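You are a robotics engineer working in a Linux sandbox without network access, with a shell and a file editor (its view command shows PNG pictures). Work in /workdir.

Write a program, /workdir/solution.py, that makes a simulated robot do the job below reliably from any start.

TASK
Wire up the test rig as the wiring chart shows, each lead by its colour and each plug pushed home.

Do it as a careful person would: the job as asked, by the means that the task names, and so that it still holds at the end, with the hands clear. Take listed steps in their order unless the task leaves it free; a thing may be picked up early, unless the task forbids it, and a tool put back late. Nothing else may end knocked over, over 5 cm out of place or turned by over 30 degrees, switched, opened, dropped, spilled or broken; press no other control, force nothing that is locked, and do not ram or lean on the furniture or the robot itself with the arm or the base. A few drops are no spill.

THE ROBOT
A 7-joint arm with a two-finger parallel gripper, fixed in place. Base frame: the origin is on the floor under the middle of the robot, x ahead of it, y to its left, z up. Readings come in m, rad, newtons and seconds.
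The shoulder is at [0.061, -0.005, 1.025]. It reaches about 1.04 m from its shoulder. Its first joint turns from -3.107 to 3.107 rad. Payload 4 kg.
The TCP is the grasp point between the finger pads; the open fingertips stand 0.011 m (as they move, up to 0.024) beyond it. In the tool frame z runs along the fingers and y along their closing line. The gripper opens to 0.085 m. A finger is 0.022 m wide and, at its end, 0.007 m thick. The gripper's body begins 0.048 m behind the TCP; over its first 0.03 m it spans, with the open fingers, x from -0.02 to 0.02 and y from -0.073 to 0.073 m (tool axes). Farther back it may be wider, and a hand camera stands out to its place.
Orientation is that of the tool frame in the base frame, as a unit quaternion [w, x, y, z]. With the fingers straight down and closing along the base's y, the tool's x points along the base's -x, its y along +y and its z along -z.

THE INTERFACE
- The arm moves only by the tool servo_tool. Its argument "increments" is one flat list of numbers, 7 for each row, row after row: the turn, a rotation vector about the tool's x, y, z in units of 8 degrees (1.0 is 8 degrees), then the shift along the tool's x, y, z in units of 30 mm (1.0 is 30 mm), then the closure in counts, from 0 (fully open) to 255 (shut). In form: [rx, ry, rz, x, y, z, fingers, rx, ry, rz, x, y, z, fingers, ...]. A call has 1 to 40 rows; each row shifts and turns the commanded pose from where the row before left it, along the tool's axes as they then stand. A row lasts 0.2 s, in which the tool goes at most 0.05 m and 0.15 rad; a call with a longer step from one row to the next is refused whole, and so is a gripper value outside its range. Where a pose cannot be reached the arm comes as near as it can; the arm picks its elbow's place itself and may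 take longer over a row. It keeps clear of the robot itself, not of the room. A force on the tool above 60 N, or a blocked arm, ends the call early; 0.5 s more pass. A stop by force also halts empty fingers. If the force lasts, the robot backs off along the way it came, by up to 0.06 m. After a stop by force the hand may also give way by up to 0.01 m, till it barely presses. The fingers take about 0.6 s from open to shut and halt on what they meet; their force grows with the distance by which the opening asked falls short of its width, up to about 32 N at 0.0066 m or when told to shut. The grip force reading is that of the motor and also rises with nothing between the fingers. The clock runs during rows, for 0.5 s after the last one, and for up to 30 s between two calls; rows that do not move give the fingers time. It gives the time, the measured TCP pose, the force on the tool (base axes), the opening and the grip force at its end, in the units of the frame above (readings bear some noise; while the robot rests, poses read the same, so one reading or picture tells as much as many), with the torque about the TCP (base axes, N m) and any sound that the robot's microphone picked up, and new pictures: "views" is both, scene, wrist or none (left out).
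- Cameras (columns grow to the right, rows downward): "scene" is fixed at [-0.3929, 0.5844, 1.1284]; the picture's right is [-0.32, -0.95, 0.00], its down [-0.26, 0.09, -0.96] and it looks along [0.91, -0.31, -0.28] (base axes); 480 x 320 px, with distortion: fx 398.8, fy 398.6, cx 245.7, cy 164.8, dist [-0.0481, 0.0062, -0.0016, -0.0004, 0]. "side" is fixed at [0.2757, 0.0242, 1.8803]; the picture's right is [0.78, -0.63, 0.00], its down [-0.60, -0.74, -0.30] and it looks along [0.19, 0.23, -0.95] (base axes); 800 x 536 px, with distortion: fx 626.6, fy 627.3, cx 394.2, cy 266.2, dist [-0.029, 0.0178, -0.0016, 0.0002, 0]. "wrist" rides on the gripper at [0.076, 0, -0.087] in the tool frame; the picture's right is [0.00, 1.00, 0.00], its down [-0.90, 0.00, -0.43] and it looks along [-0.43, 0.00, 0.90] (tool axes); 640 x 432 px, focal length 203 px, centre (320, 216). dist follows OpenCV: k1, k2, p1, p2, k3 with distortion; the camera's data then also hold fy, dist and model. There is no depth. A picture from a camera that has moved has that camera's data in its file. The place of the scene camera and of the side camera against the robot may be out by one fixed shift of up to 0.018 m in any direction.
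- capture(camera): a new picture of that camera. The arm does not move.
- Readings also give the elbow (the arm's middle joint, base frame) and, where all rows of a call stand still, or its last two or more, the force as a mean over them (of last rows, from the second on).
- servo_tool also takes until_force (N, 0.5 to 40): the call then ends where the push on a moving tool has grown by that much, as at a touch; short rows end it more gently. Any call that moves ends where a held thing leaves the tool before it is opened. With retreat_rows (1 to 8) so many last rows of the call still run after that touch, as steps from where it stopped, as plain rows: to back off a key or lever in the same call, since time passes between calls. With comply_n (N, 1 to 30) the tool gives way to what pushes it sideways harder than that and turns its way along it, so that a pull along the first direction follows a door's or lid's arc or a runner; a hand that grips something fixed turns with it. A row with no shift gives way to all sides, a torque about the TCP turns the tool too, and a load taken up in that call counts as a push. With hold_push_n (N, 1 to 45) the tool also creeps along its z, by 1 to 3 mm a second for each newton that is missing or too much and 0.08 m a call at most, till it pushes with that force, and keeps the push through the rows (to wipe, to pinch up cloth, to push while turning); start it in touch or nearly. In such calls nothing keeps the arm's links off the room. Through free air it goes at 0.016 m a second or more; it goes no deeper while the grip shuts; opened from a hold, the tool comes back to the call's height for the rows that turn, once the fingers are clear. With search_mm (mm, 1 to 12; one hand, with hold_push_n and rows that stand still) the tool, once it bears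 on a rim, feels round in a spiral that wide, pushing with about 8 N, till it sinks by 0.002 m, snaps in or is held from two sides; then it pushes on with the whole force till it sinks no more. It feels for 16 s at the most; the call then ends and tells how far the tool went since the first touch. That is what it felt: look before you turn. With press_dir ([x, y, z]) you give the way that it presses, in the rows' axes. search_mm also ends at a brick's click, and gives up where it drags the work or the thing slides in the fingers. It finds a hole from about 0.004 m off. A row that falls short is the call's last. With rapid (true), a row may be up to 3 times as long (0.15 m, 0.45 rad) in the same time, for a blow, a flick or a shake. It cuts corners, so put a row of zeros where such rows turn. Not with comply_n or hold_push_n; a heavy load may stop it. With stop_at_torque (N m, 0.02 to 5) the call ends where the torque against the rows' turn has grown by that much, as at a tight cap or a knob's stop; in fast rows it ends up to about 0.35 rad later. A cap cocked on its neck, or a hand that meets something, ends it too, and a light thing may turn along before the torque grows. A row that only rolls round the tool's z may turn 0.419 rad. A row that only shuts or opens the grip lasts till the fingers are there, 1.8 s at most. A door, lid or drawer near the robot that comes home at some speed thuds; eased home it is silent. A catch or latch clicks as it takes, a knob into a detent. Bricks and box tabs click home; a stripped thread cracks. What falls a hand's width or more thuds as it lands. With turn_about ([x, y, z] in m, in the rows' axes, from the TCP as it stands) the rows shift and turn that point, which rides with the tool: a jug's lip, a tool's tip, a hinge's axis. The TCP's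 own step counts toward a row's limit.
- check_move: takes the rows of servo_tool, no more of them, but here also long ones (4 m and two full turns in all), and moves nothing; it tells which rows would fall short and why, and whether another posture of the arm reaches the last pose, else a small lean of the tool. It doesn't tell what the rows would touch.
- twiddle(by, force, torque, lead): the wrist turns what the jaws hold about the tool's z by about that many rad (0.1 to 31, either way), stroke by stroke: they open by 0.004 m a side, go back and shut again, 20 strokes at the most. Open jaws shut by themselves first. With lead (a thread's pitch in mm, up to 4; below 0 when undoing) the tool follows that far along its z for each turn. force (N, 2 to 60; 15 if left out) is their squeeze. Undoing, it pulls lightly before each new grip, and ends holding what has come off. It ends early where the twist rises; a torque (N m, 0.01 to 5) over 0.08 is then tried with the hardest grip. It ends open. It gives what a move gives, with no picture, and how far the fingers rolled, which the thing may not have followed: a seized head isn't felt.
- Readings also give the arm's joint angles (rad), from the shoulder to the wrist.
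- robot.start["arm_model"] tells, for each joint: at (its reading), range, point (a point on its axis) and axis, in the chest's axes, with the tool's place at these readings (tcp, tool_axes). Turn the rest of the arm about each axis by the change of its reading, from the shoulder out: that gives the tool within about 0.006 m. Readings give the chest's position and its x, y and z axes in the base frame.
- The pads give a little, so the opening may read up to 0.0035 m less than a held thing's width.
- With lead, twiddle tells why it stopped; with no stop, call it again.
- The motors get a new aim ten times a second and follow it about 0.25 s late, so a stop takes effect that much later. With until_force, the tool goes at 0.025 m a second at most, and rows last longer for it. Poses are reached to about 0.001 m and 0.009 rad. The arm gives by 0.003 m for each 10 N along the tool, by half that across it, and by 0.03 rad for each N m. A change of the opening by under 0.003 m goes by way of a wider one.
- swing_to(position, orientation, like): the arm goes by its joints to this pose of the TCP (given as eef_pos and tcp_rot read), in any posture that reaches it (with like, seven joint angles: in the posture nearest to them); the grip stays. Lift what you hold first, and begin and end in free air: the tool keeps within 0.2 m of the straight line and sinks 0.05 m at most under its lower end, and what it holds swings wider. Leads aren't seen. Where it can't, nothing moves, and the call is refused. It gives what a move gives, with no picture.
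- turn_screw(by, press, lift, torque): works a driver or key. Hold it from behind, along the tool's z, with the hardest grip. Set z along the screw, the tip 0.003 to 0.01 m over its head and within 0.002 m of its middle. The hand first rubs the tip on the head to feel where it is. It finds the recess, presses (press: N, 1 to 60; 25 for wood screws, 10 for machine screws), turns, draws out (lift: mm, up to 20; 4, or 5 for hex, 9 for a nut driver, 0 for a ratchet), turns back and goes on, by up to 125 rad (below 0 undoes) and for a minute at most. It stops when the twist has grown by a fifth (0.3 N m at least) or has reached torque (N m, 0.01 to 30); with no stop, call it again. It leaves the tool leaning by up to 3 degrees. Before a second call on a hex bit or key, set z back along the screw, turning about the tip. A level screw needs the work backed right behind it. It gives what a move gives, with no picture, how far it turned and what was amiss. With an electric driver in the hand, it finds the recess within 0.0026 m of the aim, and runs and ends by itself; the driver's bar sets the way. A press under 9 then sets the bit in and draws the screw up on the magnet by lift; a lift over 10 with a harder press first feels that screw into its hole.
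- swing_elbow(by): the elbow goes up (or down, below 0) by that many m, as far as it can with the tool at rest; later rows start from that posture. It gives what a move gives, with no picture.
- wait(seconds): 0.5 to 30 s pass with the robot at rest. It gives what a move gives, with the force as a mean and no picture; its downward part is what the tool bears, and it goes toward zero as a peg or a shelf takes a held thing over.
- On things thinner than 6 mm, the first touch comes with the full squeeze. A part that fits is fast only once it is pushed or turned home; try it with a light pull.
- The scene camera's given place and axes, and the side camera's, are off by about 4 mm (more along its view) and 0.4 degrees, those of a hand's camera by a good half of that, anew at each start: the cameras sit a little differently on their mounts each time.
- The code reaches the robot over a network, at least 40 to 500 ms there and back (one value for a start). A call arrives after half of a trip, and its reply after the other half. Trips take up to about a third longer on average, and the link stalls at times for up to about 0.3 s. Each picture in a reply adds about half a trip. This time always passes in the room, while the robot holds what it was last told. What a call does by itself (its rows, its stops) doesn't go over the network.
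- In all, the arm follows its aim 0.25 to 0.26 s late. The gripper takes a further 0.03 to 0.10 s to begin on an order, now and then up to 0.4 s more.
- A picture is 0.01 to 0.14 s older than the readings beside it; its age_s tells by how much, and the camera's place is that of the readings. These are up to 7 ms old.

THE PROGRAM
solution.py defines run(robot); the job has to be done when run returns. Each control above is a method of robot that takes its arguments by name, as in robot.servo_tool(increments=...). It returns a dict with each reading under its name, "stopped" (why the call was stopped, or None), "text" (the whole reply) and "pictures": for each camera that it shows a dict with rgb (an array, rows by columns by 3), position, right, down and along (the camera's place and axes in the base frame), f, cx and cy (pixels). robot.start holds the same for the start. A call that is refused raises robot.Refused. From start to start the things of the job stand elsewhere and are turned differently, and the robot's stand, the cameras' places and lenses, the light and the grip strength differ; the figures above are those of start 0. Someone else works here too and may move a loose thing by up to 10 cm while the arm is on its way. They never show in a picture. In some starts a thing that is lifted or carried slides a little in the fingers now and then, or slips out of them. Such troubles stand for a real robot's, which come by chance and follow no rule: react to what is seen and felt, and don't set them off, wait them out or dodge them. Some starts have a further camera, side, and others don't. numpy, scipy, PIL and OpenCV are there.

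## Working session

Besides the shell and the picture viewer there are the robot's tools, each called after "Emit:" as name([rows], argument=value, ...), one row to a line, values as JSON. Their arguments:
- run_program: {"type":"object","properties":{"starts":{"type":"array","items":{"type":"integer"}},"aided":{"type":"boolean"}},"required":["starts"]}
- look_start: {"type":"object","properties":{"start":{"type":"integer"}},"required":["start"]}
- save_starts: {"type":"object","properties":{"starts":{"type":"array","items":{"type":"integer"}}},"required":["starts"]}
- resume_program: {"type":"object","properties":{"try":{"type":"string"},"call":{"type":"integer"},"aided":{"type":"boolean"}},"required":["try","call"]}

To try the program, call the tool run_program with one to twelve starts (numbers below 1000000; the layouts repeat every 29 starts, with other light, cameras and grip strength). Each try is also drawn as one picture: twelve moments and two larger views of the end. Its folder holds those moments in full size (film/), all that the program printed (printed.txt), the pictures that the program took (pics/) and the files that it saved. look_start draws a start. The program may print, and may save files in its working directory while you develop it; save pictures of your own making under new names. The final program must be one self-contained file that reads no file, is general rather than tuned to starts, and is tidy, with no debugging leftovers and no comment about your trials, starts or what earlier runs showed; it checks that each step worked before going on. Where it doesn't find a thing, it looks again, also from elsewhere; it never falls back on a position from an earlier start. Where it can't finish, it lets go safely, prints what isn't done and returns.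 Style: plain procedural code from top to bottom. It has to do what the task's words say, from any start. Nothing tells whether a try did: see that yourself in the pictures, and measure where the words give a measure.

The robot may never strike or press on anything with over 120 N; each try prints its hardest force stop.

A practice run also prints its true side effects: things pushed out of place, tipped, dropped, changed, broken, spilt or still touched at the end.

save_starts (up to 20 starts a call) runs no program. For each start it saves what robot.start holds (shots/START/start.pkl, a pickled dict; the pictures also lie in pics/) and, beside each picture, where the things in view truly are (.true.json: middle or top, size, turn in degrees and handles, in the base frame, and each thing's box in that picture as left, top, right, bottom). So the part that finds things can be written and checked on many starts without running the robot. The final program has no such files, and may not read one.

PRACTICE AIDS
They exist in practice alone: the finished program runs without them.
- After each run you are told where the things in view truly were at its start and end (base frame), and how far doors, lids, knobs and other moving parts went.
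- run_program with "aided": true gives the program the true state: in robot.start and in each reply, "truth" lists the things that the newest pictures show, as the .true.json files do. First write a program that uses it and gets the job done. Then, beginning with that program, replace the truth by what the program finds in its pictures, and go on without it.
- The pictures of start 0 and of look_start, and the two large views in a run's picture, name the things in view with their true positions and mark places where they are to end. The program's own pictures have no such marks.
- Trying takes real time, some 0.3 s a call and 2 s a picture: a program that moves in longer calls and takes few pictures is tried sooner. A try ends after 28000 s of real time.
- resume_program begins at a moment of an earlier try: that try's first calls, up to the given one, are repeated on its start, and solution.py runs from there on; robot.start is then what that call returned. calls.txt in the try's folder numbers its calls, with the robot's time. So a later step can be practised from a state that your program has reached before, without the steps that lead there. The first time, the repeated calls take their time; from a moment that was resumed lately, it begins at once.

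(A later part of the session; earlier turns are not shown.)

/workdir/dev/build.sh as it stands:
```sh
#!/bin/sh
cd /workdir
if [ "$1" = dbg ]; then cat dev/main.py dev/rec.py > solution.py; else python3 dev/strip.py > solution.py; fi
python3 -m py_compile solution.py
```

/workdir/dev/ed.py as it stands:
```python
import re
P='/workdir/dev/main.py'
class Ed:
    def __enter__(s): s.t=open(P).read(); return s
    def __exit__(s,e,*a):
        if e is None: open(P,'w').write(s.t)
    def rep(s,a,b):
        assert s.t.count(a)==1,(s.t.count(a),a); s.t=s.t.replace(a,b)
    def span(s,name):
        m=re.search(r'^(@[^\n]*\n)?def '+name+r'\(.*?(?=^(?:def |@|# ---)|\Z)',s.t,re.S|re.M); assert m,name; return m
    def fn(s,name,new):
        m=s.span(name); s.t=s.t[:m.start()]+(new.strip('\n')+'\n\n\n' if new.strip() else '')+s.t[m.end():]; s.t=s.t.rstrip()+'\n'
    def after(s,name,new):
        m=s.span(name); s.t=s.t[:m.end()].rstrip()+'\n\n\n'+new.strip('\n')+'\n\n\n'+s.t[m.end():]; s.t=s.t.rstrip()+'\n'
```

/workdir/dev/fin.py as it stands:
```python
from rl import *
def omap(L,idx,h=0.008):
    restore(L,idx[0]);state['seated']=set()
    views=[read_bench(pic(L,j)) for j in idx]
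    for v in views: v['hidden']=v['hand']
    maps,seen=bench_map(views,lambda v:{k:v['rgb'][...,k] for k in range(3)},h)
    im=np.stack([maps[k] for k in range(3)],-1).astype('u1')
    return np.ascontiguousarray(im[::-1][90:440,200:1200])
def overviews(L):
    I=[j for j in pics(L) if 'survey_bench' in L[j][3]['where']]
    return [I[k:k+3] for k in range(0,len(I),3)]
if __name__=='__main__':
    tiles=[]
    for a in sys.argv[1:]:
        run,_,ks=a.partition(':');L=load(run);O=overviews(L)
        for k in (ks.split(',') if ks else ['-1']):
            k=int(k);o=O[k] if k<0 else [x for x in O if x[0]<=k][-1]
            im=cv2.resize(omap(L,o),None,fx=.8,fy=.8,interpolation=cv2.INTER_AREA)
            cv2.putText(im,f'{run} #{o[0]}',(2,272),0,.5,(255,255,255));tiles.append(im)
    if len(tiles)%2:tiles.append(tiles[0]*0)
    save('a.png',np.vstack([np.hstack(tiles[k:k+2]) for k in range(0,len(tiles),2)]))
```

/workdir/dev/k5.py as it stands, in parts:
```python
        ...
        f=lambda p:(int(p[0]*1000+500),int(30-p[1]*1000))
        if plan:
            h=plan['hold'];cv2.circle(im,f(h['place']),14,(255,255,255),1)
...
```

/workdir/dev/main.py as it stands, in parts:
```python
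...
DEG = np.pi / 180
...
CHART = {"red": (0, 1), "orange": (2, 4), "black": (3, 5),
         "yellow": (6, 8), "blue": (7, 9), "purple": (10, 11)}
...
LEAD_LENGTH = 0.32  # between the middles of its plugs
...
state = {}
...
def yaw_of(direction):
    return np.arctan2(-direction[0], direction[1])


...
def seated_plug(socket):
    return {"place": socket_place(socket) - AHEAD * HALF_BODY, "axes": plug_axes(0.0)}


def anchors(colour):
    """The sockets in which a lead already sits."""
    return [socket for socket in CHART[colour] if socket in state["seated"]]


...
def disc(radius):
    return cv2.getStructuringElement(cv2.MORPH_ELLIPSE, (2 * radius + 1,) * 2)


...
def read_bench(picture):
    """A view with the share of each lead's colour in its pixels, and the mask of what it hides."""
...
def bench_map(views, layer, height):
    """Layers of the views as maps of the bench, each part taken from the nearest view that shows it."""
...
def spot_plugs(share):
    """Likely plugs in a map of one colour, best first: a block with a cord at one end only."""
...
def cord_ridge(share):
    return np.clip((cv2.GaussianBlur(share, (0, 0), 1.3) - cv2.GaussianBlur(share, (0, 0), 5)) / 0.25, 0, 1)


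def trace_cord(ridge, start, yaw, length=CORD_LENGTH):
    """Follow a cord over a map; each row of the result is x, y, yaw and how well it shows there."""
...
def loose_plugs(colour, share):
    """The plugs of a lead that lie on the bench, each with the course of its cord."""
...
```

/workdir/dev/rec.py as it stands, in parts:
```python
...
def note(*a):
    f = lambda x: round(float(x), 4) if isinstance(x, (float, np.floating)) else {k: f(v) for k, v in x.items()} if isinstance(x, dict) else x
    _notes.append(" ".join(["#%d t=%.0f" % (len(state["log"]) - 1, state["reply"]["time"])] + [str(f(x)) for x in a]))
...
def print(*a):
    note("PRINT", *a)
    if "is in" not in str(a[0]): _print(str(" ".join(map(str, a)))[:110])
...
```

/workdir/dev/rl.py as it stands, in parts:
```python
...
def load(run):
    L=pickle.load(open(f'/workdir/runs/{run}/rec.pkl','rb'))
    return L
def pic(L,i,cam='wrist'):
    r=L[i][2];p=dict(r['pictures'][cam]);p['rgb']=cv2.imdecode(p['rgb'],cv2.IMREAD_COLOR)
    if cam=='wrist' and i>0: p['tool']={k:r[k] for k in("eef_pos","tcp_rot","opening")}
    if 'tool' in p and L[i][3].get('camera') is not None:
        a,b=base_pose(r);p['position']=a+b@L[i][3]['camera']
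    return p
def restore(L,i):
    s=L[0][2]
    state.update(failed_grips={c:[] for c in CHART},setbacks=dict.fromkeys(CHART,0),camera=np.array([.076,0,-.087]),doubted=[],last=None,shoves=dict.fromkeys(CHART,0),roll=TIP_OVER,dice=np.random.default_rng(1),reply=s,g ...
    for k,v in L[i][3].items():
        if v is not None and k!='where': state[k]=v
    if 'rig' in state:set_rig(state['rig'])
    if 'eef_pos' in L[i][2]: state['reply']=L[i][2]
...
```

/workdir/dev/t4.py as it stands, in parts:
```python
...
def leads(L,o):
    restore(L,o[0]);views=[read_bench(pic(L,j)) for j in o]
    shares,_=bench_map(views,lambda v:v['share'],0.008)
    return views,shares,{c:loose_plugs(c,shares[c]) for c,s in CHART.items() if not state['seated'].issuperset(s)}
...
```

View /workdir/v/a.png

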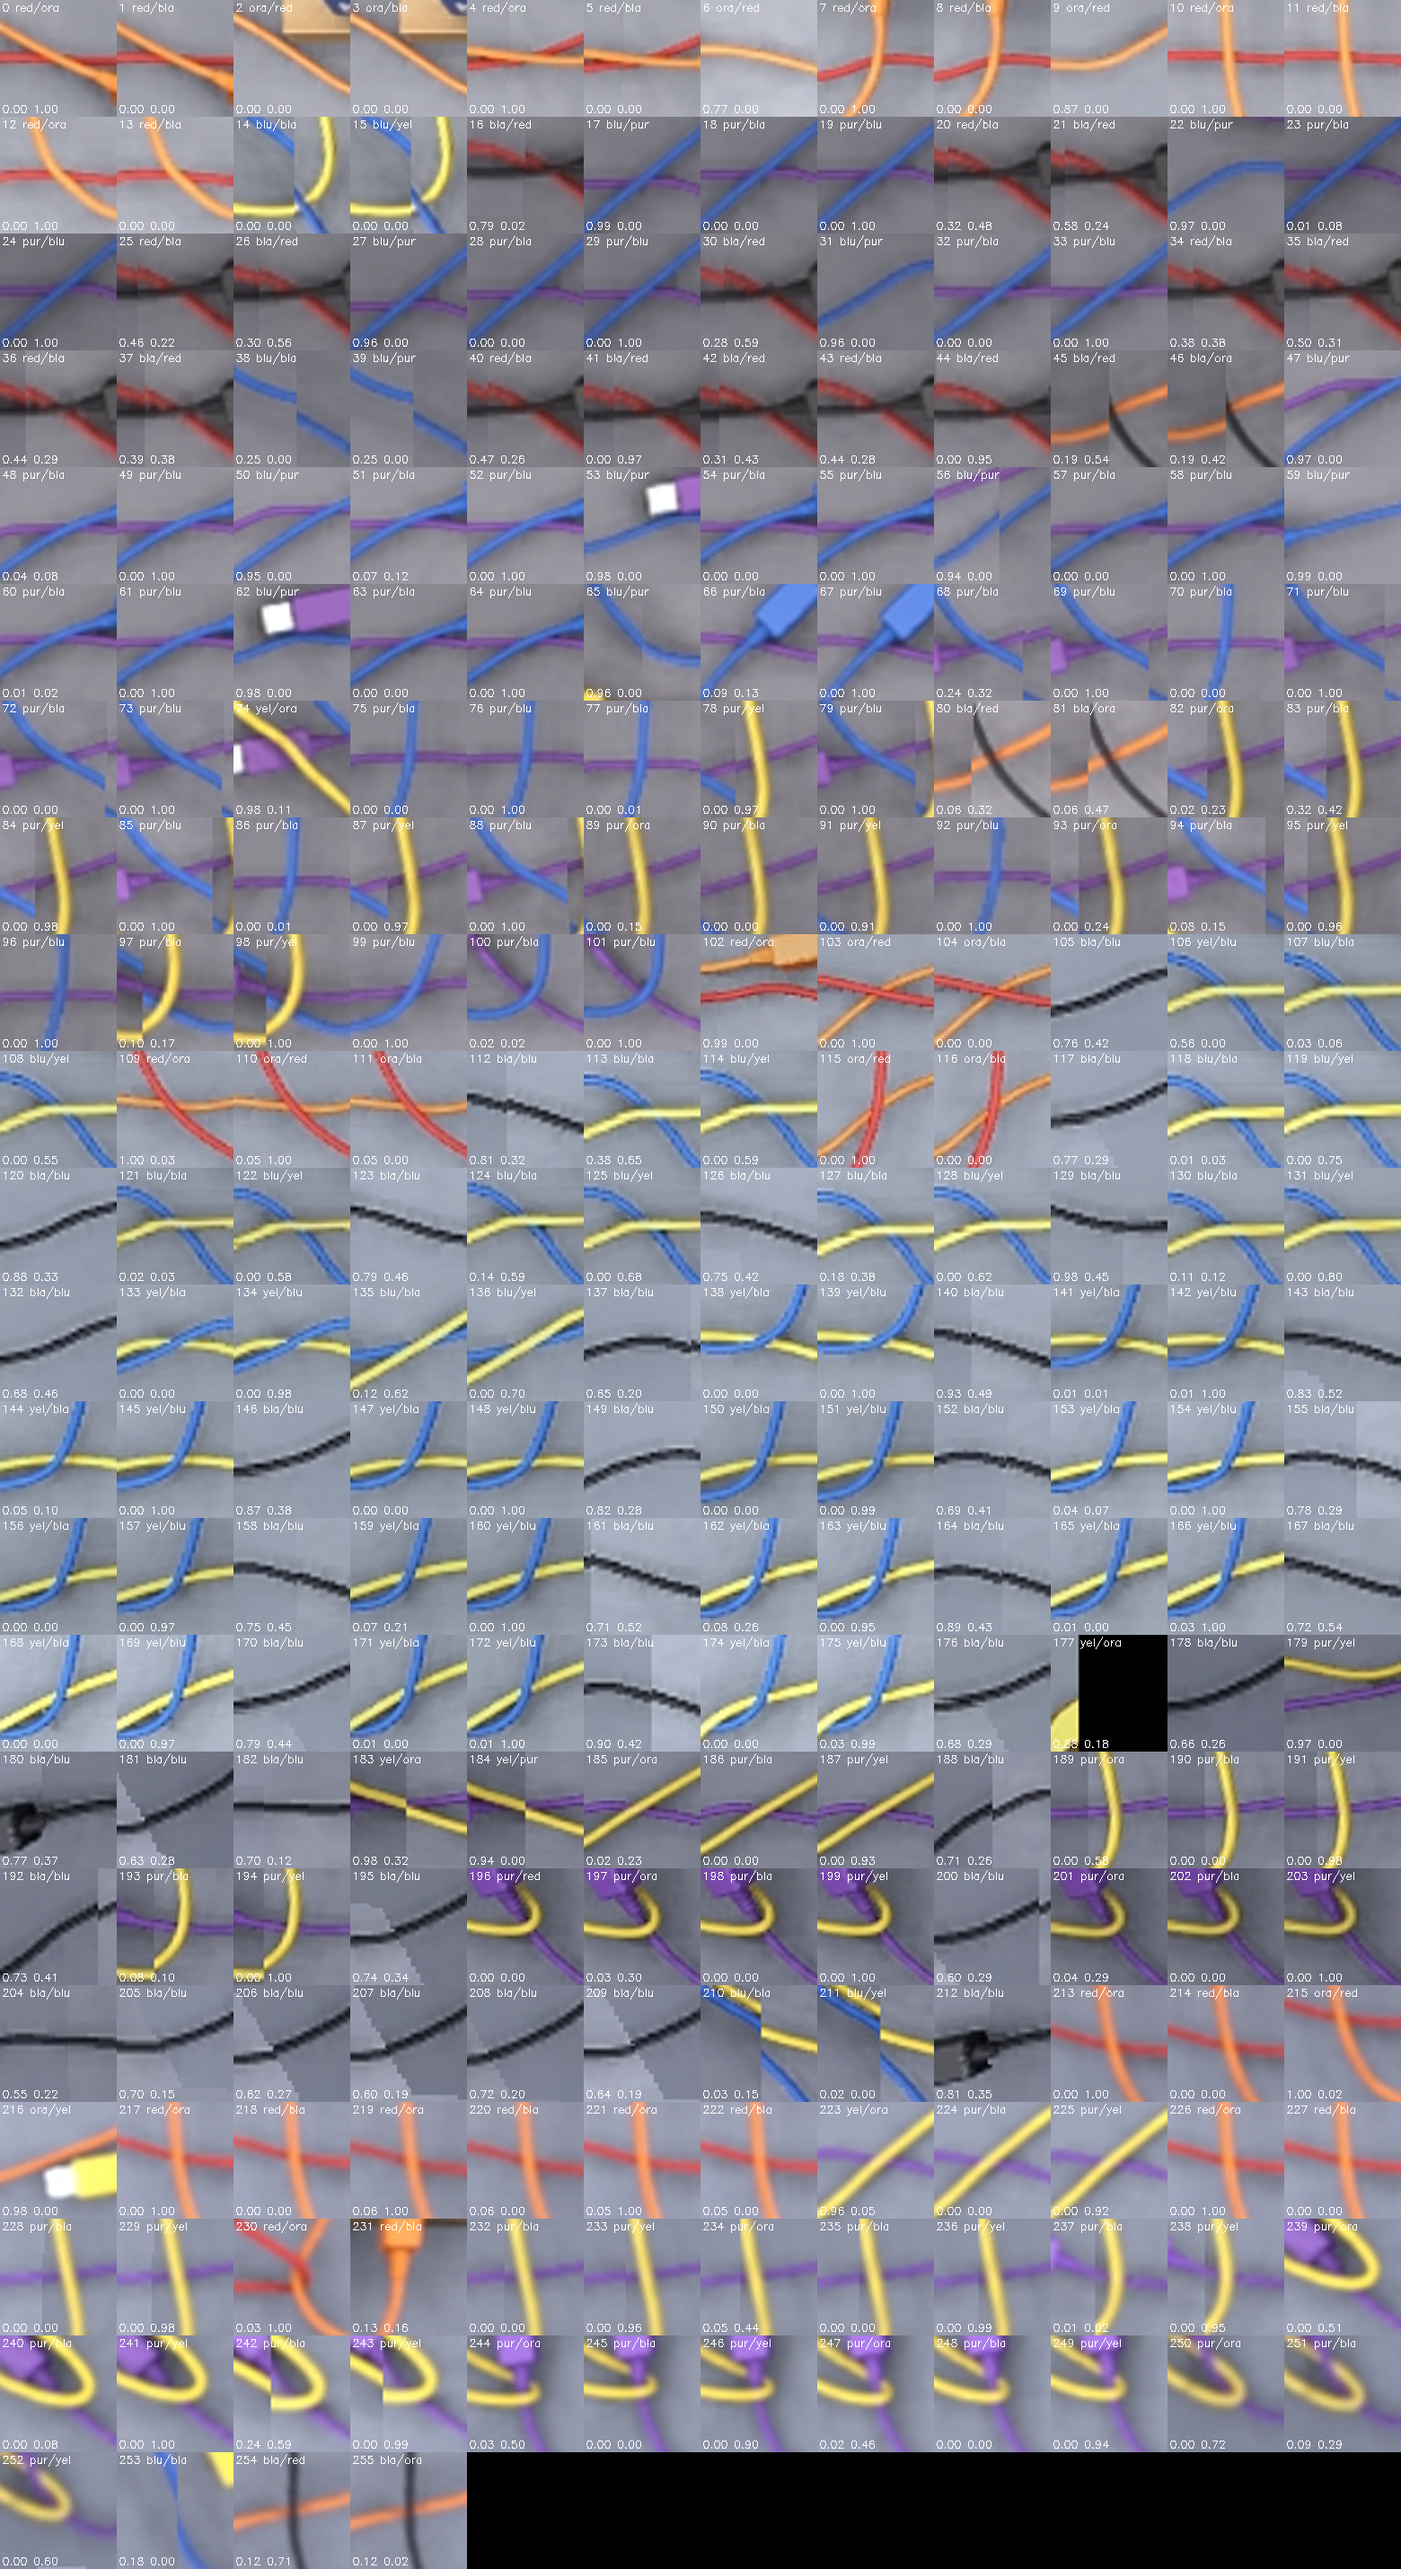

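```bash
cd /workdir/dev && sed -i "s/^        if plan:/        for l in read_leads(views).values():\n            for p in l['points']: cv2.circle(im,f(p),1,(0,255,255),-1)\n        if plan:/" k5.py && python3 k5.py 009_start0:16,100 009_start10:16,130 009_start12:120 009_start1:16,130 009_start23:160,412 >/dev/null && python3 - <<'E'
from t4 import *
L=load('009_start23');o=[x for x in overviews(L) if x[0]<=412][-1]
views,shares,P=leads(L,o)
for p in spot_plugs(shares['yellow']):
    along=p['axes'][:,0];r=cord_ridge(shares['yellow'])
    cord=trace_cord(r,p['place']-along*.025,yaw_of(-along));b=trace_cord(r,p['place']+along*.022,yaw_of(along),.05)
    print(p['place'],round(yaw_of(along)/DEG),p['score'],cord[:30,3].mean(),b[1:,3].mean())
E
```

```text
[ 0.271 -0.101  0.007] -70 1.11480188408475 0.9584740922320634 0.0
[ 0.544 -0.061  0.007] -160 1.0864850519784943 0.9919943849245707 0.0
[ 0.5   -0.082  0.007] 75 1.0179741522973607 0.9898582816123962 0.0
[ 0.503 -0.043  0.007] 75 1.0118870793060748 0.9329800834258397 0.0
```

View /workdir/v/a.png

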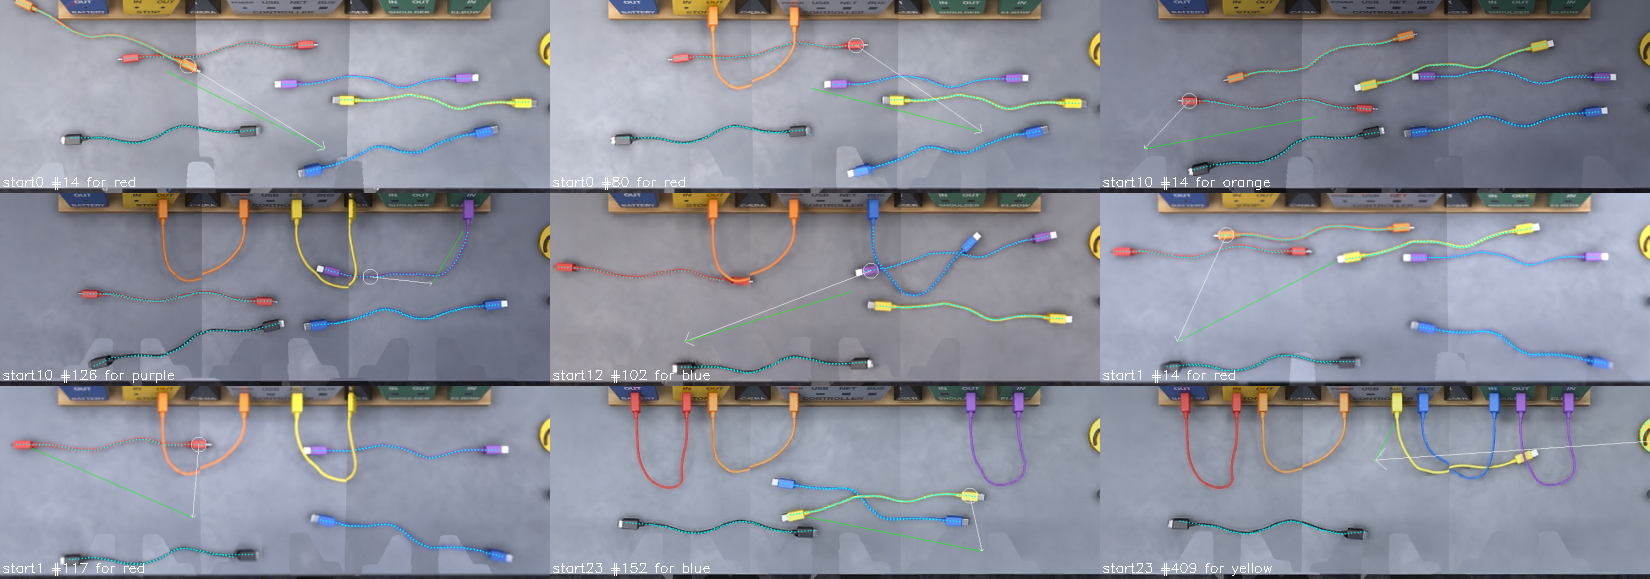

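```bash
cd /workdir/dev && cat > p2.py <<'E'
from ed import Ed
with Ed() as e:
    e.rep('''    shares, _ = bench_map(views, lambda view: view["share"], 0.008)
    leads = {}
''','''    shares, _ = bench_map(views, lambda view: view["share"], 0.008)
    shares = {colour: share if colour == "black" else share * ~too_broad(share) for colour, share in shares.items()}
    leads = {}
''')
    e.after('loose_plugs','''
def too_broad(share):
    """The parts of a map that belong to things much broader than a plug."""
    filled = cv2.morphologyEx((share > 0.4).astype(np.uint8), cv2.MORPH_CLOSE, disc(6))
    return cv2.dilate(cv2.morphologyEx(filled, cv2.MORPH_OPEN, disc(20)), disc(10)) > 0
''')
    e.rep('''    plugs = sorted((plug for plug in plugs if plug["merit"] > 1.55), key=lambda plug: -plug["merit"])
    return plugs[:2 - len(anchors(colour))]
''','''    ends = [seated_plug(socket) for socket in anchors(colour)]
    for plug in sorted(plugs, key=lambda plug: -plug["merit"]):
        if plug["merit"] > 1.55 and all(np.linalg.norm(plug["place"] - end["place"]) < LEAD_LENGTH + 0.03 for end in ends):
            ends.append(plug)
    state["extra"] = ends[2:]  # note(
    return ends[len(anchors(colour)):2]
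''')
E
python3 p2.py && cat > k6.py <<'E'
from fin import *
for run in sys.argv[1:]:
    L=load(run)
    for o in overviews(L)[:-1:2]:
        restore(L,o[-1]);views=[read_bench(pic(L,j)) for j in o]
        shares,_=bench_map(views,lambda v:v['share'],0.008)
        for c in CHART:
            s=shares[c] if c=='black' else shares[c]*~too_broad(shares[c])
            keep=set(state['seated']);n=2-len(anchors(c))
            P=loose_plugs(c,s) if n else []
            if len(P)<n: print(run,o[0],c,'MISSING',n-len(P))
            for p in P:
                if abs(p['place'][0])>.48 or p['merit']<1.8: print(run,o[0],c,'weak',p['place'],round(p['merit'],2))
            if n:
                for p in state['extra']: print(run,o[0],c,'extra',p['place'],round(p['merit'],2))
            if c!='black':
                r=cord_ridge(s)
                for p in spot_plugs(s):
                    if abs(p['place'][0])>.48: print(run,o[0],c,'outside',p['place'],round(p['score'],2))
E
python3 k6.py 009_start0 009_start26 009_start12 009_start23 009_start10 009_start1 008_start3 2>&1 | cut -c1-100 | head -50
```

```text
009_start26 14 black extra [-0.189 -0.228  0.007] 1.86
009_start26 199 black extra [-0.186 -0.229  0.007] 1.86
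009_start26 199 black extra [-0.149 -0.235  0.007] 1.8
009_start12 59 red MISSING 1
009_start12 102 red MISSING 1
009_start12 102 black extra [ 0.011 -0.282  0.007] 1.59
009_start12 189 black extra [ 0.01  -0.281  0.007] 1.65
009_start12 233 black extra [ 0.041 -0.025  0.007] 2.01
009_start12 233 black extra [ 0.055 -0.258  0.007] 1.98
009_start12 261 blue outside [-0.7   -0.067  0.007] 0.88
009_start12 319 purple MISSING 1
009_start23 226 black MISSING 1
009_start23 258 black MISSING 1
009_start23 290 black MISSING 1
009_start10 157 purple MISSING 1
009_start1 72 black extra [-0.113 -0.279  0.007] 1.56
009_start1 355 black extra [-0.029 -0.239  0.007] 1.69
009_start1 355 black extra [-0.037 -0.209  0.007] 1.62
008_start3 79 black MISSING 1
008_start3 419 black MISSING 1
```

```bash
cd /workdir && dev/build.sh dbg && python3 -m pyflakes solution.py 2>/dev/null | head
```

```text
(no output)
```

Emit:
run_program(starts=[116,117,121,126,128,131,137,139])

```text
start 116: the program ran to its end; ended at 1094 s after 388 calls; force stops 0; side effects: none; picture: runs/014_start116/film.png
truly, at the start (base frame, m): red lead middle [0.488, 0.351, 0.743]; red plug middle [0.365, 0.452, 0.747], turned 51.0 degrees; red plug middle [0.606, 0.245, 0.747], turned -132.0 degrees; orange lead middle [0.364, 0.512, 0.744]; orange plug middle [0.299, 0.656, 0.747], turned 20.0 degrees; orange plug middle [0.43, 0.368, 0.747], turned -160.0 degrees; black lead middle [0.304, 0.314, 0.743]; black plug middle [0.186, 0.421, 0.746], turned 48.0 degrees; black plug middle [0.421, 0.208, 0.746], turned -132.0 degrees; yellow lead middle [0.7, 0.006, 0.743]; yellow plug middle [0.588, 0.121, 0.747], turned 44.0 degrees; yellow plug middle [0.811, -0.109, 0.747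], turned -136.0 degrees; blue lead middle [0.59, -0.011, 0.743]; blue plug middle [0.454, 0.075, 0.747], turned 58.0 degrees; blue plug middle [0.726, -0.097, 0.747], turned -122.0 degrees; purple lead middle [0.652, 0.107, 0.743]
truly, at the end (base frame, m): red lead middle [0.32, 0.462, 0.77]; red plug middle [0.357, 0.548, 0.782], turned -45.0 degrees; red plug middle [0.415, 0.49, 0.782], turned -44.0 degrees; orange lead middle [0.443, 0.351, 0.774]; orange plug middle [0.444, 0.46, 0.783], turned -45.0 degrees; orange plug middle [0.56, 0.345, 0.782], turned -44.0 degrees; black lead middle [0.479, 0.307, 0.775]; black plug middle [0.501, 0.403, 0.783], turned -46.0 degrees; black plug middle [0.589, 0.315, 0.783], turned -45.0 degrees; yellow lead middle [0.607, 0.179, 0.771]; yellow plug middle [0.62, 0.287, 0.782], turned -45.0 degrees; yellow plug middle [0.703, 0.204, 0.782], turned -45.0 degrees; blue lead middle [0.649, 0.141, 0.774]; blue plug middle [0.65, 0.257, 0.783], turned -45.0 degrees; blue plug middle [0.754, 0.153, 0.782], turned -45.0 degrees; purple lead middle [0.755, 0.028, 0.772]
black lead in hand: the lead slipped out of the fingers
All twelve plugs are home.
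real 1395 s, cpu 81 s

start 117: the program ran to its end; ended at 2774 s after 937 calls; force stops 0; side effects: none; picture: runs/014_start117/film.png
truly, at the start (base frame, m): red lead middle [0.478, 0.197, 0.743]; red plug middle [0.477, 0.355, 0.747], turned 0.0 degrees; red plug middle [0.478, 0.038, 0.747], turned -180.0 degrees; orange lead middle [0.514, 0.011, 0.743]; orange plug middle [0.507, 0.169, 0.747], turned 2.0 degrees; orange plug middle [0.521, -0.148, 0.747], turned -178.0 degrees; black lead middle [0.271, 0.109, 0.743]; black plug middle [0.267, 0.267, 0.746], turned 2.0 degrees; black plug middle [0.275, -0.05, 0.746], turned -178.0 degrees; yellow lead middle [0.493, -0.217, 0.743]; yellow plug middle [0.467, -0.058, 0.747], turned 9.0 degrees; yellow plug middle [0.518, -0.375, 0.747], turned -171.0 degrees; blue lead middle [0.308, -0.349, 0.743]; blue plug middle [0.34, -0.192, 0.747], turned -11.0 degrees; blue plug middle [0.276, -0.506, 0.747], turned 168.0 degrees; purple lead middle [0.467, -0.338, 0.743]
truly, at the end (base frame, m): red lead middle [0.453, 0.204, 0.774]; red plug middle [0.539, 0.235, 0.783], turned -90.0 degrees; red plug middle [0.539, 0.153, 0.783], turned -90.0 degrees; orange lead middle [0.462, 0.036, 0.772]; orange plug middle [0.539, 0.111, 0.783], turned -90.0 degrees; orange plug middle [0.539, -0.052, 0.783], turned -90.0 degrees; black lead middle [0.461, -0.014, 0.77]; black plug middle [0.539, 0.03, 0.782], turned -91.0 degrees; black plug middle [0.539, -0.094, 0.783], turned -90.0 degrees; yellow lead middle [0.459, -0.206, 0.762]; yellow plug middle [0.54, -0.136, 0.782], turned -90.0 degrees; yellow plug middle [0.541, -0.252, 0.781], turned -89.0 degrees; blue lead middle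 [0.474, -0.241, 0.771]; blue plug middle [0.541, -0.178, 0.782], turned -91.0 degrees; blue plug middle [0.541, -0.325, 0.782], turned 90.0 degrees; purple lead middle [0.453, -0.411, 0.77]
the purple plug did not go in; taking a new grip
purple lead in hand: the lead is caught: stopped in row 3: the force on the tool changed by as much as was ask
orange lead in hand: the plug is no longer there
the blue plug lies on its narrow side; tipping it over
the blue plug lies on its narrow side; tipping it over
the blue plug lies on its narrow side; tipping it over
the blue plug lies on its narrow side; tipping it over
blue lead in hand: the plug is no longer there
the plug in CONTROLLER BUS has come loose
no lead in hand: the plug in the socket could not be gripped
blue lead in hand: the fingers did not close on the lead alone
blue lead in hand: the fingers did not close on the lead alone
blue lead in hand: the fingers did not close on the lead alone
blue lead in hand: the fingers did not close on the lead alone
the blue plug lies on its narrow side; tipping it over
the blue plug lies on its narrow side; tipping it over
the blue plug lies on its narrow side; tipping it over
the blue plug lies on its narrow side; tipping it over
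the blue plug lies on its narrow side; tipping it over
the blue plug lies on its narrow side; tipping it over
blue lead in hand: the fingers did not close on the lead alone
the plug in CONTROLLER USB has come out
the plug in CONTROLLER BUS has come loose
black lead in hand: the lead is caught: stopped in row 3: the force on the tool changed by as much as was aske
black lead in hand: what lies there is not the plug
All twelve plugs are home.
real 3092 s, cpu 266 s

start 121: the program ran to its end; ended at 2313 s after 815 calls; force stops 0; side effects: none; picture: runs/014_start121/film.png
truly, at the start (base frame, m): red lead middle [0.304, 0.434, 0.743]; red plug middle [0.186, 0.539, 0.747], turned 48.0 degrees; red plug middle [0.422, 0.328, 0.747], turned -132.0 degrees; orange lead middle [0.225, 0.584, 0.743]; orange plug middle [0.111, 0.695, 0.747], turned 46.0 degrees; orange plug middle [0.339, 0.474, 0.747], turned -134.0 degrees; black lead middle [0.158, 0.369, 0.743]; black plug middle [0.018, 0.443, 0.746], turned 62.0 degrees; black plug middle [0.298, 0.295, 0.746], turned -118.0 degrees; yellow lead middle [0.468, 0.133, 0.744]; yellow plug middle [0.369, 0.259, 0.747], turned 39.0 degrees; yellow plug middle [0.568, 0.008, 0.747], turned -140.0 degrees; blue lead middle [0.531, 0.051, 0.743]; blue plug middle [0.462, 0.195, 0.747], turned 25.0 degrees; blue plug middle [0.6, -0.094, 0.747], turned -155.0 degrees; purple lead middle [0.589, 0.144, 0.743]
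truly, at the end (base frame, m): red lead middle [0.179, 0.533, 0.767]; red plug middle [0.215, 0.618, 0.783], turned -45.0 degrees; red plug middle [0.273, 0.56, 0.782], turned -45.0 degrees; orange lead middle [0.301, 0.423, 0.771]; orange plug middle [0.303, 0.531, 0.782], turned -45.0 degrees; orange plug middle [0.418, 0.416, 0.782], turned -46.0 degrees; black lead middle [0.319, 0.308, 0.753]; black plug middle [0.282, 0.192, 0.753], turned 26.0 degrees; black plug middle [0.444, 0.385, 0.78], turned -52.0 degrees; yellow lead middle [0.475, 0.326, 0.786]; yellow plug middle [0.478, 0.357, 0.781], turned 133.0 degrees; yellow plug middle [0.56, 0.276, 0.781], turned 132.0 degrees; blue lead middle [0.507, 0.212, 0.77]; blue plug middle [0.509, 0.327, 0.782], turned -44.0 degrees; blue plug middle [0.613, 0.224, 0.782], turned -45.0 degrees; purple lead middle [0.613, 0.099, 0.771]
red lead in hand: the cord is no longer there
the yellow plug did not go in; taking a new grip
the plug in CONTROLLER USB has come out
the plug in CONTROLLER USB has come out
the plug in CONTROLLER USB has come out
the plug in CONTROLLER NET has come loose
no lead in hand: the plug does not go home
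black lead in hand: no grip was found
black lead in hand: what lies there is not the plug
yellow lead in hand: what lies there is not the plug
yellow lead in hand: what lies there is not the plug
black lead in hand: what lies there is not the plug
black lead in hand: no grip was found
black lead in hand: what lies there is not the plug
black lead in hand: no grip was found
yellow lead in hand: what lies there is not the plug
black lead in hand: what lies there is not the plug
black lead in hand: what lies there is not the plug
black lead in hand: the fingers came down on something
the plug in CAMERA USB has come out
Not done: CAMERA USB, CONTROLLER USB, CONTROLLER NET.
real 2910 s, cpu 337 s

start 126: the program ran to its end; ended at 2904 s after 895 calls; force stops 0; side effects: none; picture: runs/014_start126/film.png
truly, at the start (base frame, m): red lead middle [0.26, 0.438, 0.743]; red plug middle [0.152, 0.555, 0.747], turned 43.0 degrees; red plug middle [0.367, 0.322, 0.747], turned -137.0 degrees; orange lead middle [0.376, 0.444, 0.743]; orange plug middle [0.24, 0.526, 0.747], turned 59.0 degrees; orange plug middle [0.512, 0.361, 0.747], turned -121.0 degrees; black lead middle [0.211, 0.367, 0.743]; black plug middle [0.077, 0.453, 0.746], turned 57.0 degrees; black plug middle [0.344, 0.281, 0.746], turned -123.0 degrees; yellow lead middle [0.537, 0.261, 0.743]; yellow plug middle [0.401, 0.347, 0.747], turned 58.0 degrees; yellow plug middle [0.673, 0.176, 0.747], turned -122.0 degrees; blue lead middle [0.531, 0.123, 0.743]; blue plug middle [0.405, 0.223, 0.747], turned 52.0 degrees; blue plug middle [0.657, 0.023, 0.747], turned -128.0 degrees; purple lead middle [0.6, 0.171, 0.743]
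truly, at the end (base frame, m): red lead middle [0.212, 0.571, 0.774]; red plug middle [0.25, 0.654, 0.783], turned -45.0 degrees; red plug middle [0.309, 0.596, 0.783], turned -45.0 degrees; orange lead middle [0.337, 0.458, 0.773]; orange plug middle [0.338, 0.566, 0.782], turned -45.0 degrees; orange plug middle [0.454, 0.451, 0.783], turned -45.0 degrees; black lead middle [0.374, 0.413, 0.773]; black plug middle [0.395, 0.509, 0.783], turned -45.0 degrees; black plug middle [0.483, 0.421, 0.782], turned -45.0 degrees; yellow lead middle [0.501, 0.285, 0.771]; yellow plug middle [0.514, 0.393, 0.782], turned -45.0 degrees; yellow plug middle [0.596, 0.31, 0.782], turned -44.0 degrees; blue lead middle [0.562, 0.241, 0.781]; blue plug middle [0.544, 0.362, 0.782], turned -44.0 degrees; blue plug middle [0.648, 0.258, 0.782], turned -42.0 degrees; purple lead middle [0.618, 0.124, 0.771]
purple lead in hand: the lead is caught: stopped in row 3: the force on the tool changed by as much as was ask
purple lead in hand: the lead is caught: stopped in row 2: the force on the tool changed by as much as was ask
the plug in SHOULDER OUT has come loose
the purple plug lies on its narrow side; tipping it over
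the purple plug lies on its narrow side; tipping it over
the purple plug lies on its narrow side; tipping it over
the purple plug lies on its narrow side; tipping it over
purple lead in hand: the lead is caught: stopped in row 19: the arm was blocked (forearm on something outside)
the purple plug lies on its narrow side; tipping it over
the purple plug lies on its narrow side; tipping it over
the purple plug lies on its narrow side; tipping it over
the purple plug lies on its narrow side; tipping it over
the purple plug lies on its narrow side; tipping it over
the purple plug lies on its narrow side; tipping it over
the purple plug lies on its narrow side; tipping it over
the purple plug lies on its narrow side; tipping it over
the purple plug lies on its narrow side; tipping it over
the purple plug lies on its narrow side; tipping it over
the purple plug lies on its narrow side; tipping it over
the purple plug lies on its narrow side; tipping it over
the purple plug lies on its narrow side; tipping it over
the purple plug lies on its narrow side; tipping it over
the purple plug lies on its narrow side; tipping it over
the purple plug lies on its narrow side; tipping it over
the purple plug lies on its narrow side; tipping it over
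the purple plug lies on its narrow side; tipping it over
no lead in hand: it found no way there; nothing moved
the plug in CONTROLLER USB has come out
no lead in hand: it found no way there; nothing moved
the purple plug lies on its narrow side; tipping it over
the purple plug lies on its narrow side; tipping it over
the purple plug lies on its narrow side; tipping it over
black lead in hand: no grip was found
the purple plug lies on its narrow side; tipping it over
Not done: CONTROLLER USB, ELBOW IN.
real 3542 s, cpu 341 s

start 128: the program ran to its end; ended at 1192 s after 492 calls; force stops 0; side effects: none; picture: runs/014_start128/film.png
truly, at the start (base frame, m): red lead middle [0.266, 0.494, 0.743]; red plug middle [0.162, 0.615, 0.747], turned 41.0 degrees; red plug middle [0.369, 0.373, 0.747], turned -139.0 degrees; orange lead middle [0.461, 0.392, 0.743]; orange plug middle [0.341, 0.496, 0.747], turned 49.0 degrees; orange plug middle [0.582, 0.289, 0.747], turned -131.0 degrees; black lead middle [0.3, 0.222, 0.743]; black plug middle [0.185, 0.331, 0.746], turned 46.0 degrees; black plug middle [0.415, 0.112, 0.746], turned -134.0 degrees; yellow lead middle [0.623, 0.038, 0.743]; yellow plug middle [0.518, 0.159, 0.747], turned 41.0 degrees; yellow plug middle [0.728, -0.083, 0.747], turned -139.0 degrees; blue lead middle [0.565, 0.193, 0.743]; blue plug middle [0.427, 0.277, 0.747], turned 62.0 degrees; blue plug middle [0.709, 0.125, 0.747], turned -118.0 degrees; purple lead middle [0.68, 0.13, 0.743]
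truly, at the end (base frame, m): red lead middle [0.283, 0.498, 0.773]; red plug middle [0.321, 0.583, 0.783], turned -45.0 degrees; red plug middle [0.379, 0.525, 0.783], turned -45.0 degrees; orange lead middle [0.407, 0.387, 0.775]; orange plug middle [0.409, 0.495, 0.783], turned -45.0 degrees; orange plug middle [0.524, 0.38, 0.783], turned -45.0 degrees; black lead middle [0.444, 0.342, 0.776]; black plug middle [0.466, 0.438, 0.783], turned -45.0 degrees; black plug middle [0.554, 0.35, 0.783], turned -45.0 degrees; yellow lead middle [0.566, 0.22, 0.771]; yellow plug middle [0.585, 0.322, 0.782], turned 134.0 degrees; yellow plug middle [0.667, 0.24, 0.783], turned 136.0 degrees; blue lead middle [0.612, 0.177, 0.776]; blue plug middle [0.615, 0.292, 0.782], turned -45.0 degrees; blue plug middle [0.719, 0.188, 0.783], turned -44.0 degrees; purple lead middle [0.767, 0.1, 0.781]
All twelve plugs are home.
real 1629 s, cpu 101 s

start 131: the program ran to its end; ended at 931 s after 330 calls; force stops 0; side effects: none; picture: runs/014_start131/film.png
truly, at the start (base frame, m): red lead middle [0.406, 0.012, 0.743]; red plug middle [0.446, 0.165, 0.747], turned -13.0 degrees; red plug middle [0.367, -0.142, 0.747], turned 165.0 degrees; orange lead middle [0.618, 0.097, 0.743]; orange plug middle [0.62, 0.256, 0.747], turned -1.0 degrees; orange plug middle [0.616, -0.061, 0.747], turned 179.0 degrees; black lead middle [0.426, 0.179, 0.746]; black plug middle [0.414, 0.335, 0.746], turned 0.0 degrees; black plug middle [0.481, 0.031, 0.746], turned -146.0 degrees; yellow lead middle [0.481, -0.241, 0.743]; yellow plug middle [0.514, -0.084, 0.747], turned -12.0 degrees; yellow plug middle [0.447, -0.398, 0.747], turned 168.0 degrees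; blue lead middle [0.426, -0.281, 0.743]; blue plug middle [0.464, -0.125, 0.747], turned -14.0 degrees; blue plug middle [0.388, -0.437, 0.747], turned 166.0 degrees; purple lead middle [0.598, -0.372, 0.743]
truly, at the end (base frame, m): red lead middle [0.553, 0.202, 0.773]; red plug middle [0.639, 0.235, 0.783], turned -90.0 degrees; red plug middle [0.639, 0.153, 0.783], turned -90.0 degrees; orange lead middle [0.562, 0.036, 0.774]; orange plug middle [0.639, 0.111, 0.783], turned -90.0 degrees; orange plug middle [0.639, -0.052, 0.783], turned -90.0 degrees; black lead middle [0.556, -0.02, 0.773]; black plug middle [0.639, 0.03, 0.783], turned -90.0 degrees; black plug middle [0.639, -0.093, 0.782], turned -91.0 degrees; yellow lead middle [0.556, -0.203, 0.771]; yellow plug middle [0.641, -0.136, 0.782], turned -90.0 degrees; yellow plug middle [0.641, -0.252, 0.783], turned -90.0 degrees; blue lead middle [0.559, -0.26, 0.775]; blue plug middle [0.641, -0.178, 0.783], turned -90.0 degrees; blue plug middle [0.641, -0.325, 0.783], turned -89.0 degrees; purple lead middle [0.553, -0.412, 0.772]
the black plug did not go in; taking a new grip
All twelve plugs are home.
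real 1214 s, cpu 73 s

start 137: the program ran to its end; ended at 925 s after 363 calls; force stops 0; side effects: none; picture: runs/014_start137/film.png
truly, at the start (base frame, m): red lead middle [0.212, 0.5, 0.743]; red plug middle [0.072, 0.576, 0.747], turned 61.0 degrees; red plug middle [0.351, 0.424, 0.747], turned -119.0 degrees; orange lead middle [0.357, 0.445, 0.743]; orange plug middle [0.242, 0.553, 0.747], turned 47.0 degrees; orange plug middle [0.473, 0.336, 0.747], turned -133.0 degrees; black lead middle [0.205, 0.321, 0.743]; black plug middle [0.118, 0.453, 0.746], turned 33.0 degrees; black plug middle [0.291, 0.188, 0.746], turned -147.0 degrees; yellow lead middle [0.488, 0.14, 0.743]; yellow plug middle [0.399, 0.273, 0.747], turned 35.0 degrees; yellow plug middle [0.58, 0.01, 0.747], turned -142.0 degrees; blue lead middle [0.467, 0.149, 0.744]; blue plug middle [0.346, 0.254, 0.747], turned 48.0 degrees; blue plug middle [0.594, 0.05, 0.747], turned -127.0 degrees; purple lead middle [0.579, 0.172, 0.743]
truly, at the end (base frame, m): red lead middle [0.213, 0.498, 0.772]; red plug middle [0.251, 0.583, 0.782], turned -45.0 degrees; red plug middle [0.309, 0.525, 0.783], turned -45.0 degrees; orange lead middle [0.336, 0.387, 0.774]; orange plug middle [0.338, 0.495, 0.783], turned -45.0 degrees; orange plug middle [0.453, 0.38, 0.783], turned -46.0 degrees; black lead middle [0.373, 0.343, 0.775]; black plug middle [0.395, 0.438, 0.782], turned -46.0 degrees; black plug middle [0.483, 0.35, 0.783], turned -45.0 degrees; yellow lead middle [0.502, 0.214, 0.771]; yellow plug middle [0.514, 0.322, 0.782], turned -45.0 degrees; yellow plug middle [0.596, 0.24, 0.782], turned -44.0 degrees; blue lead middle [0.543, 0.176,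 0.775]; blue plug middle [0.544, 0.292, 0.782], turned -44.0 degrees; blue plug middle [0.648, 0.188, 0.783], turned -45.0 degrees; purple lead middle [0.648, 0.064, 0.772]
All twelve plugs are home.
real 1163 s, cpu 84 s

start 139: the program ran to its end; ended at 1186 s after 430 calls; force stops 0; side effects: none; picture: runs/014_start139/film.png
truly, at the start (base frame, m): red lead middle [0.408, 0.356, 0.744]; red plug middle [0.3, 0.473, 0.747], turned 44.0 degrees; red plug middle [0.513, 0.237, 0.747], turned -137.0 degrees; orange lead middle [0.341, 0.414, 0.743]; orange plug middle [0.213, 0.505, 0.747], turned 52.0 degrees; orange plug middle [0.473, 0.326, 0.747], turned -125.0 degrees; black lead middle [0.269, 0.261, 0.743]; black plug middle [0.163, 0.378, 0.746], turned 42.0 degrees; black plug middle [0.376, 0.143, 0.746], turned -138.0 degrees; yellow lead middle [0.518, 0.085, 0.744]; yellow plug middle [0.387, 0.178, 0.747], turned 57.0 degrees; yellow plug middle [0.636, -0.023, 0.747], turned -139.0 degrees; blue lead middle [0.496, 0.096, 0.743]; blue plug middle [0.415, 0.231, 0.747], turned 36.0 degrees; blue plug middle [0.584, -0.035, 0.747], turned -139.0 degrees; purple lead middle [0.676, 0.017, 0.743]
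truly, at the end (base frame, m): red lead middle [0.29, 0.479, 0.773]; red plug middle [0.322, 0.512, 0.782], turned 135.0 degrees; red plug middle [0.379, 0.454, 0.782], turned -114.0 degrees; orange lead middle [0.407, 0.316, 0.771]; orange plug middle [0.409, 0.424, 0.782], turned -44.0 degrees; orange plug middle [0.524, 0.309, 0.782], turned -45.0 degrees; black lead middle [0.445, 0.271, 0.774]; black plug middle [0.466, 0.367, 0.783], turned -44.0 degrees; black plug middle [0.554, 0.279, 0.783], turned -44.0 degrees; yellow lead middle [0.572, 0.143, 0.773]; yellow plug middle [0.585, 0.251, 0.783], turned -45.0 degrees; yellow plug middle [0.667, 0.169, 0.782], turned -45.0 degrees; blue lead middle [0.614, 0.106, 0.772]; blue plug middle [0.615, 0.221, 0.782], turned -45.0 degrees; blue plug middle [0.719, 0.117, 0.782], turned -44.0 degrees; purple lead middle [0.719, -0.008, 0.772]
red lead in hand: the lead is caught: stopped in row 40: the force on the tool changed by as much as was asked
the plug in STOP IN has come out
All twelve plugs are home.
real 1639 s, cpu 93 s
```

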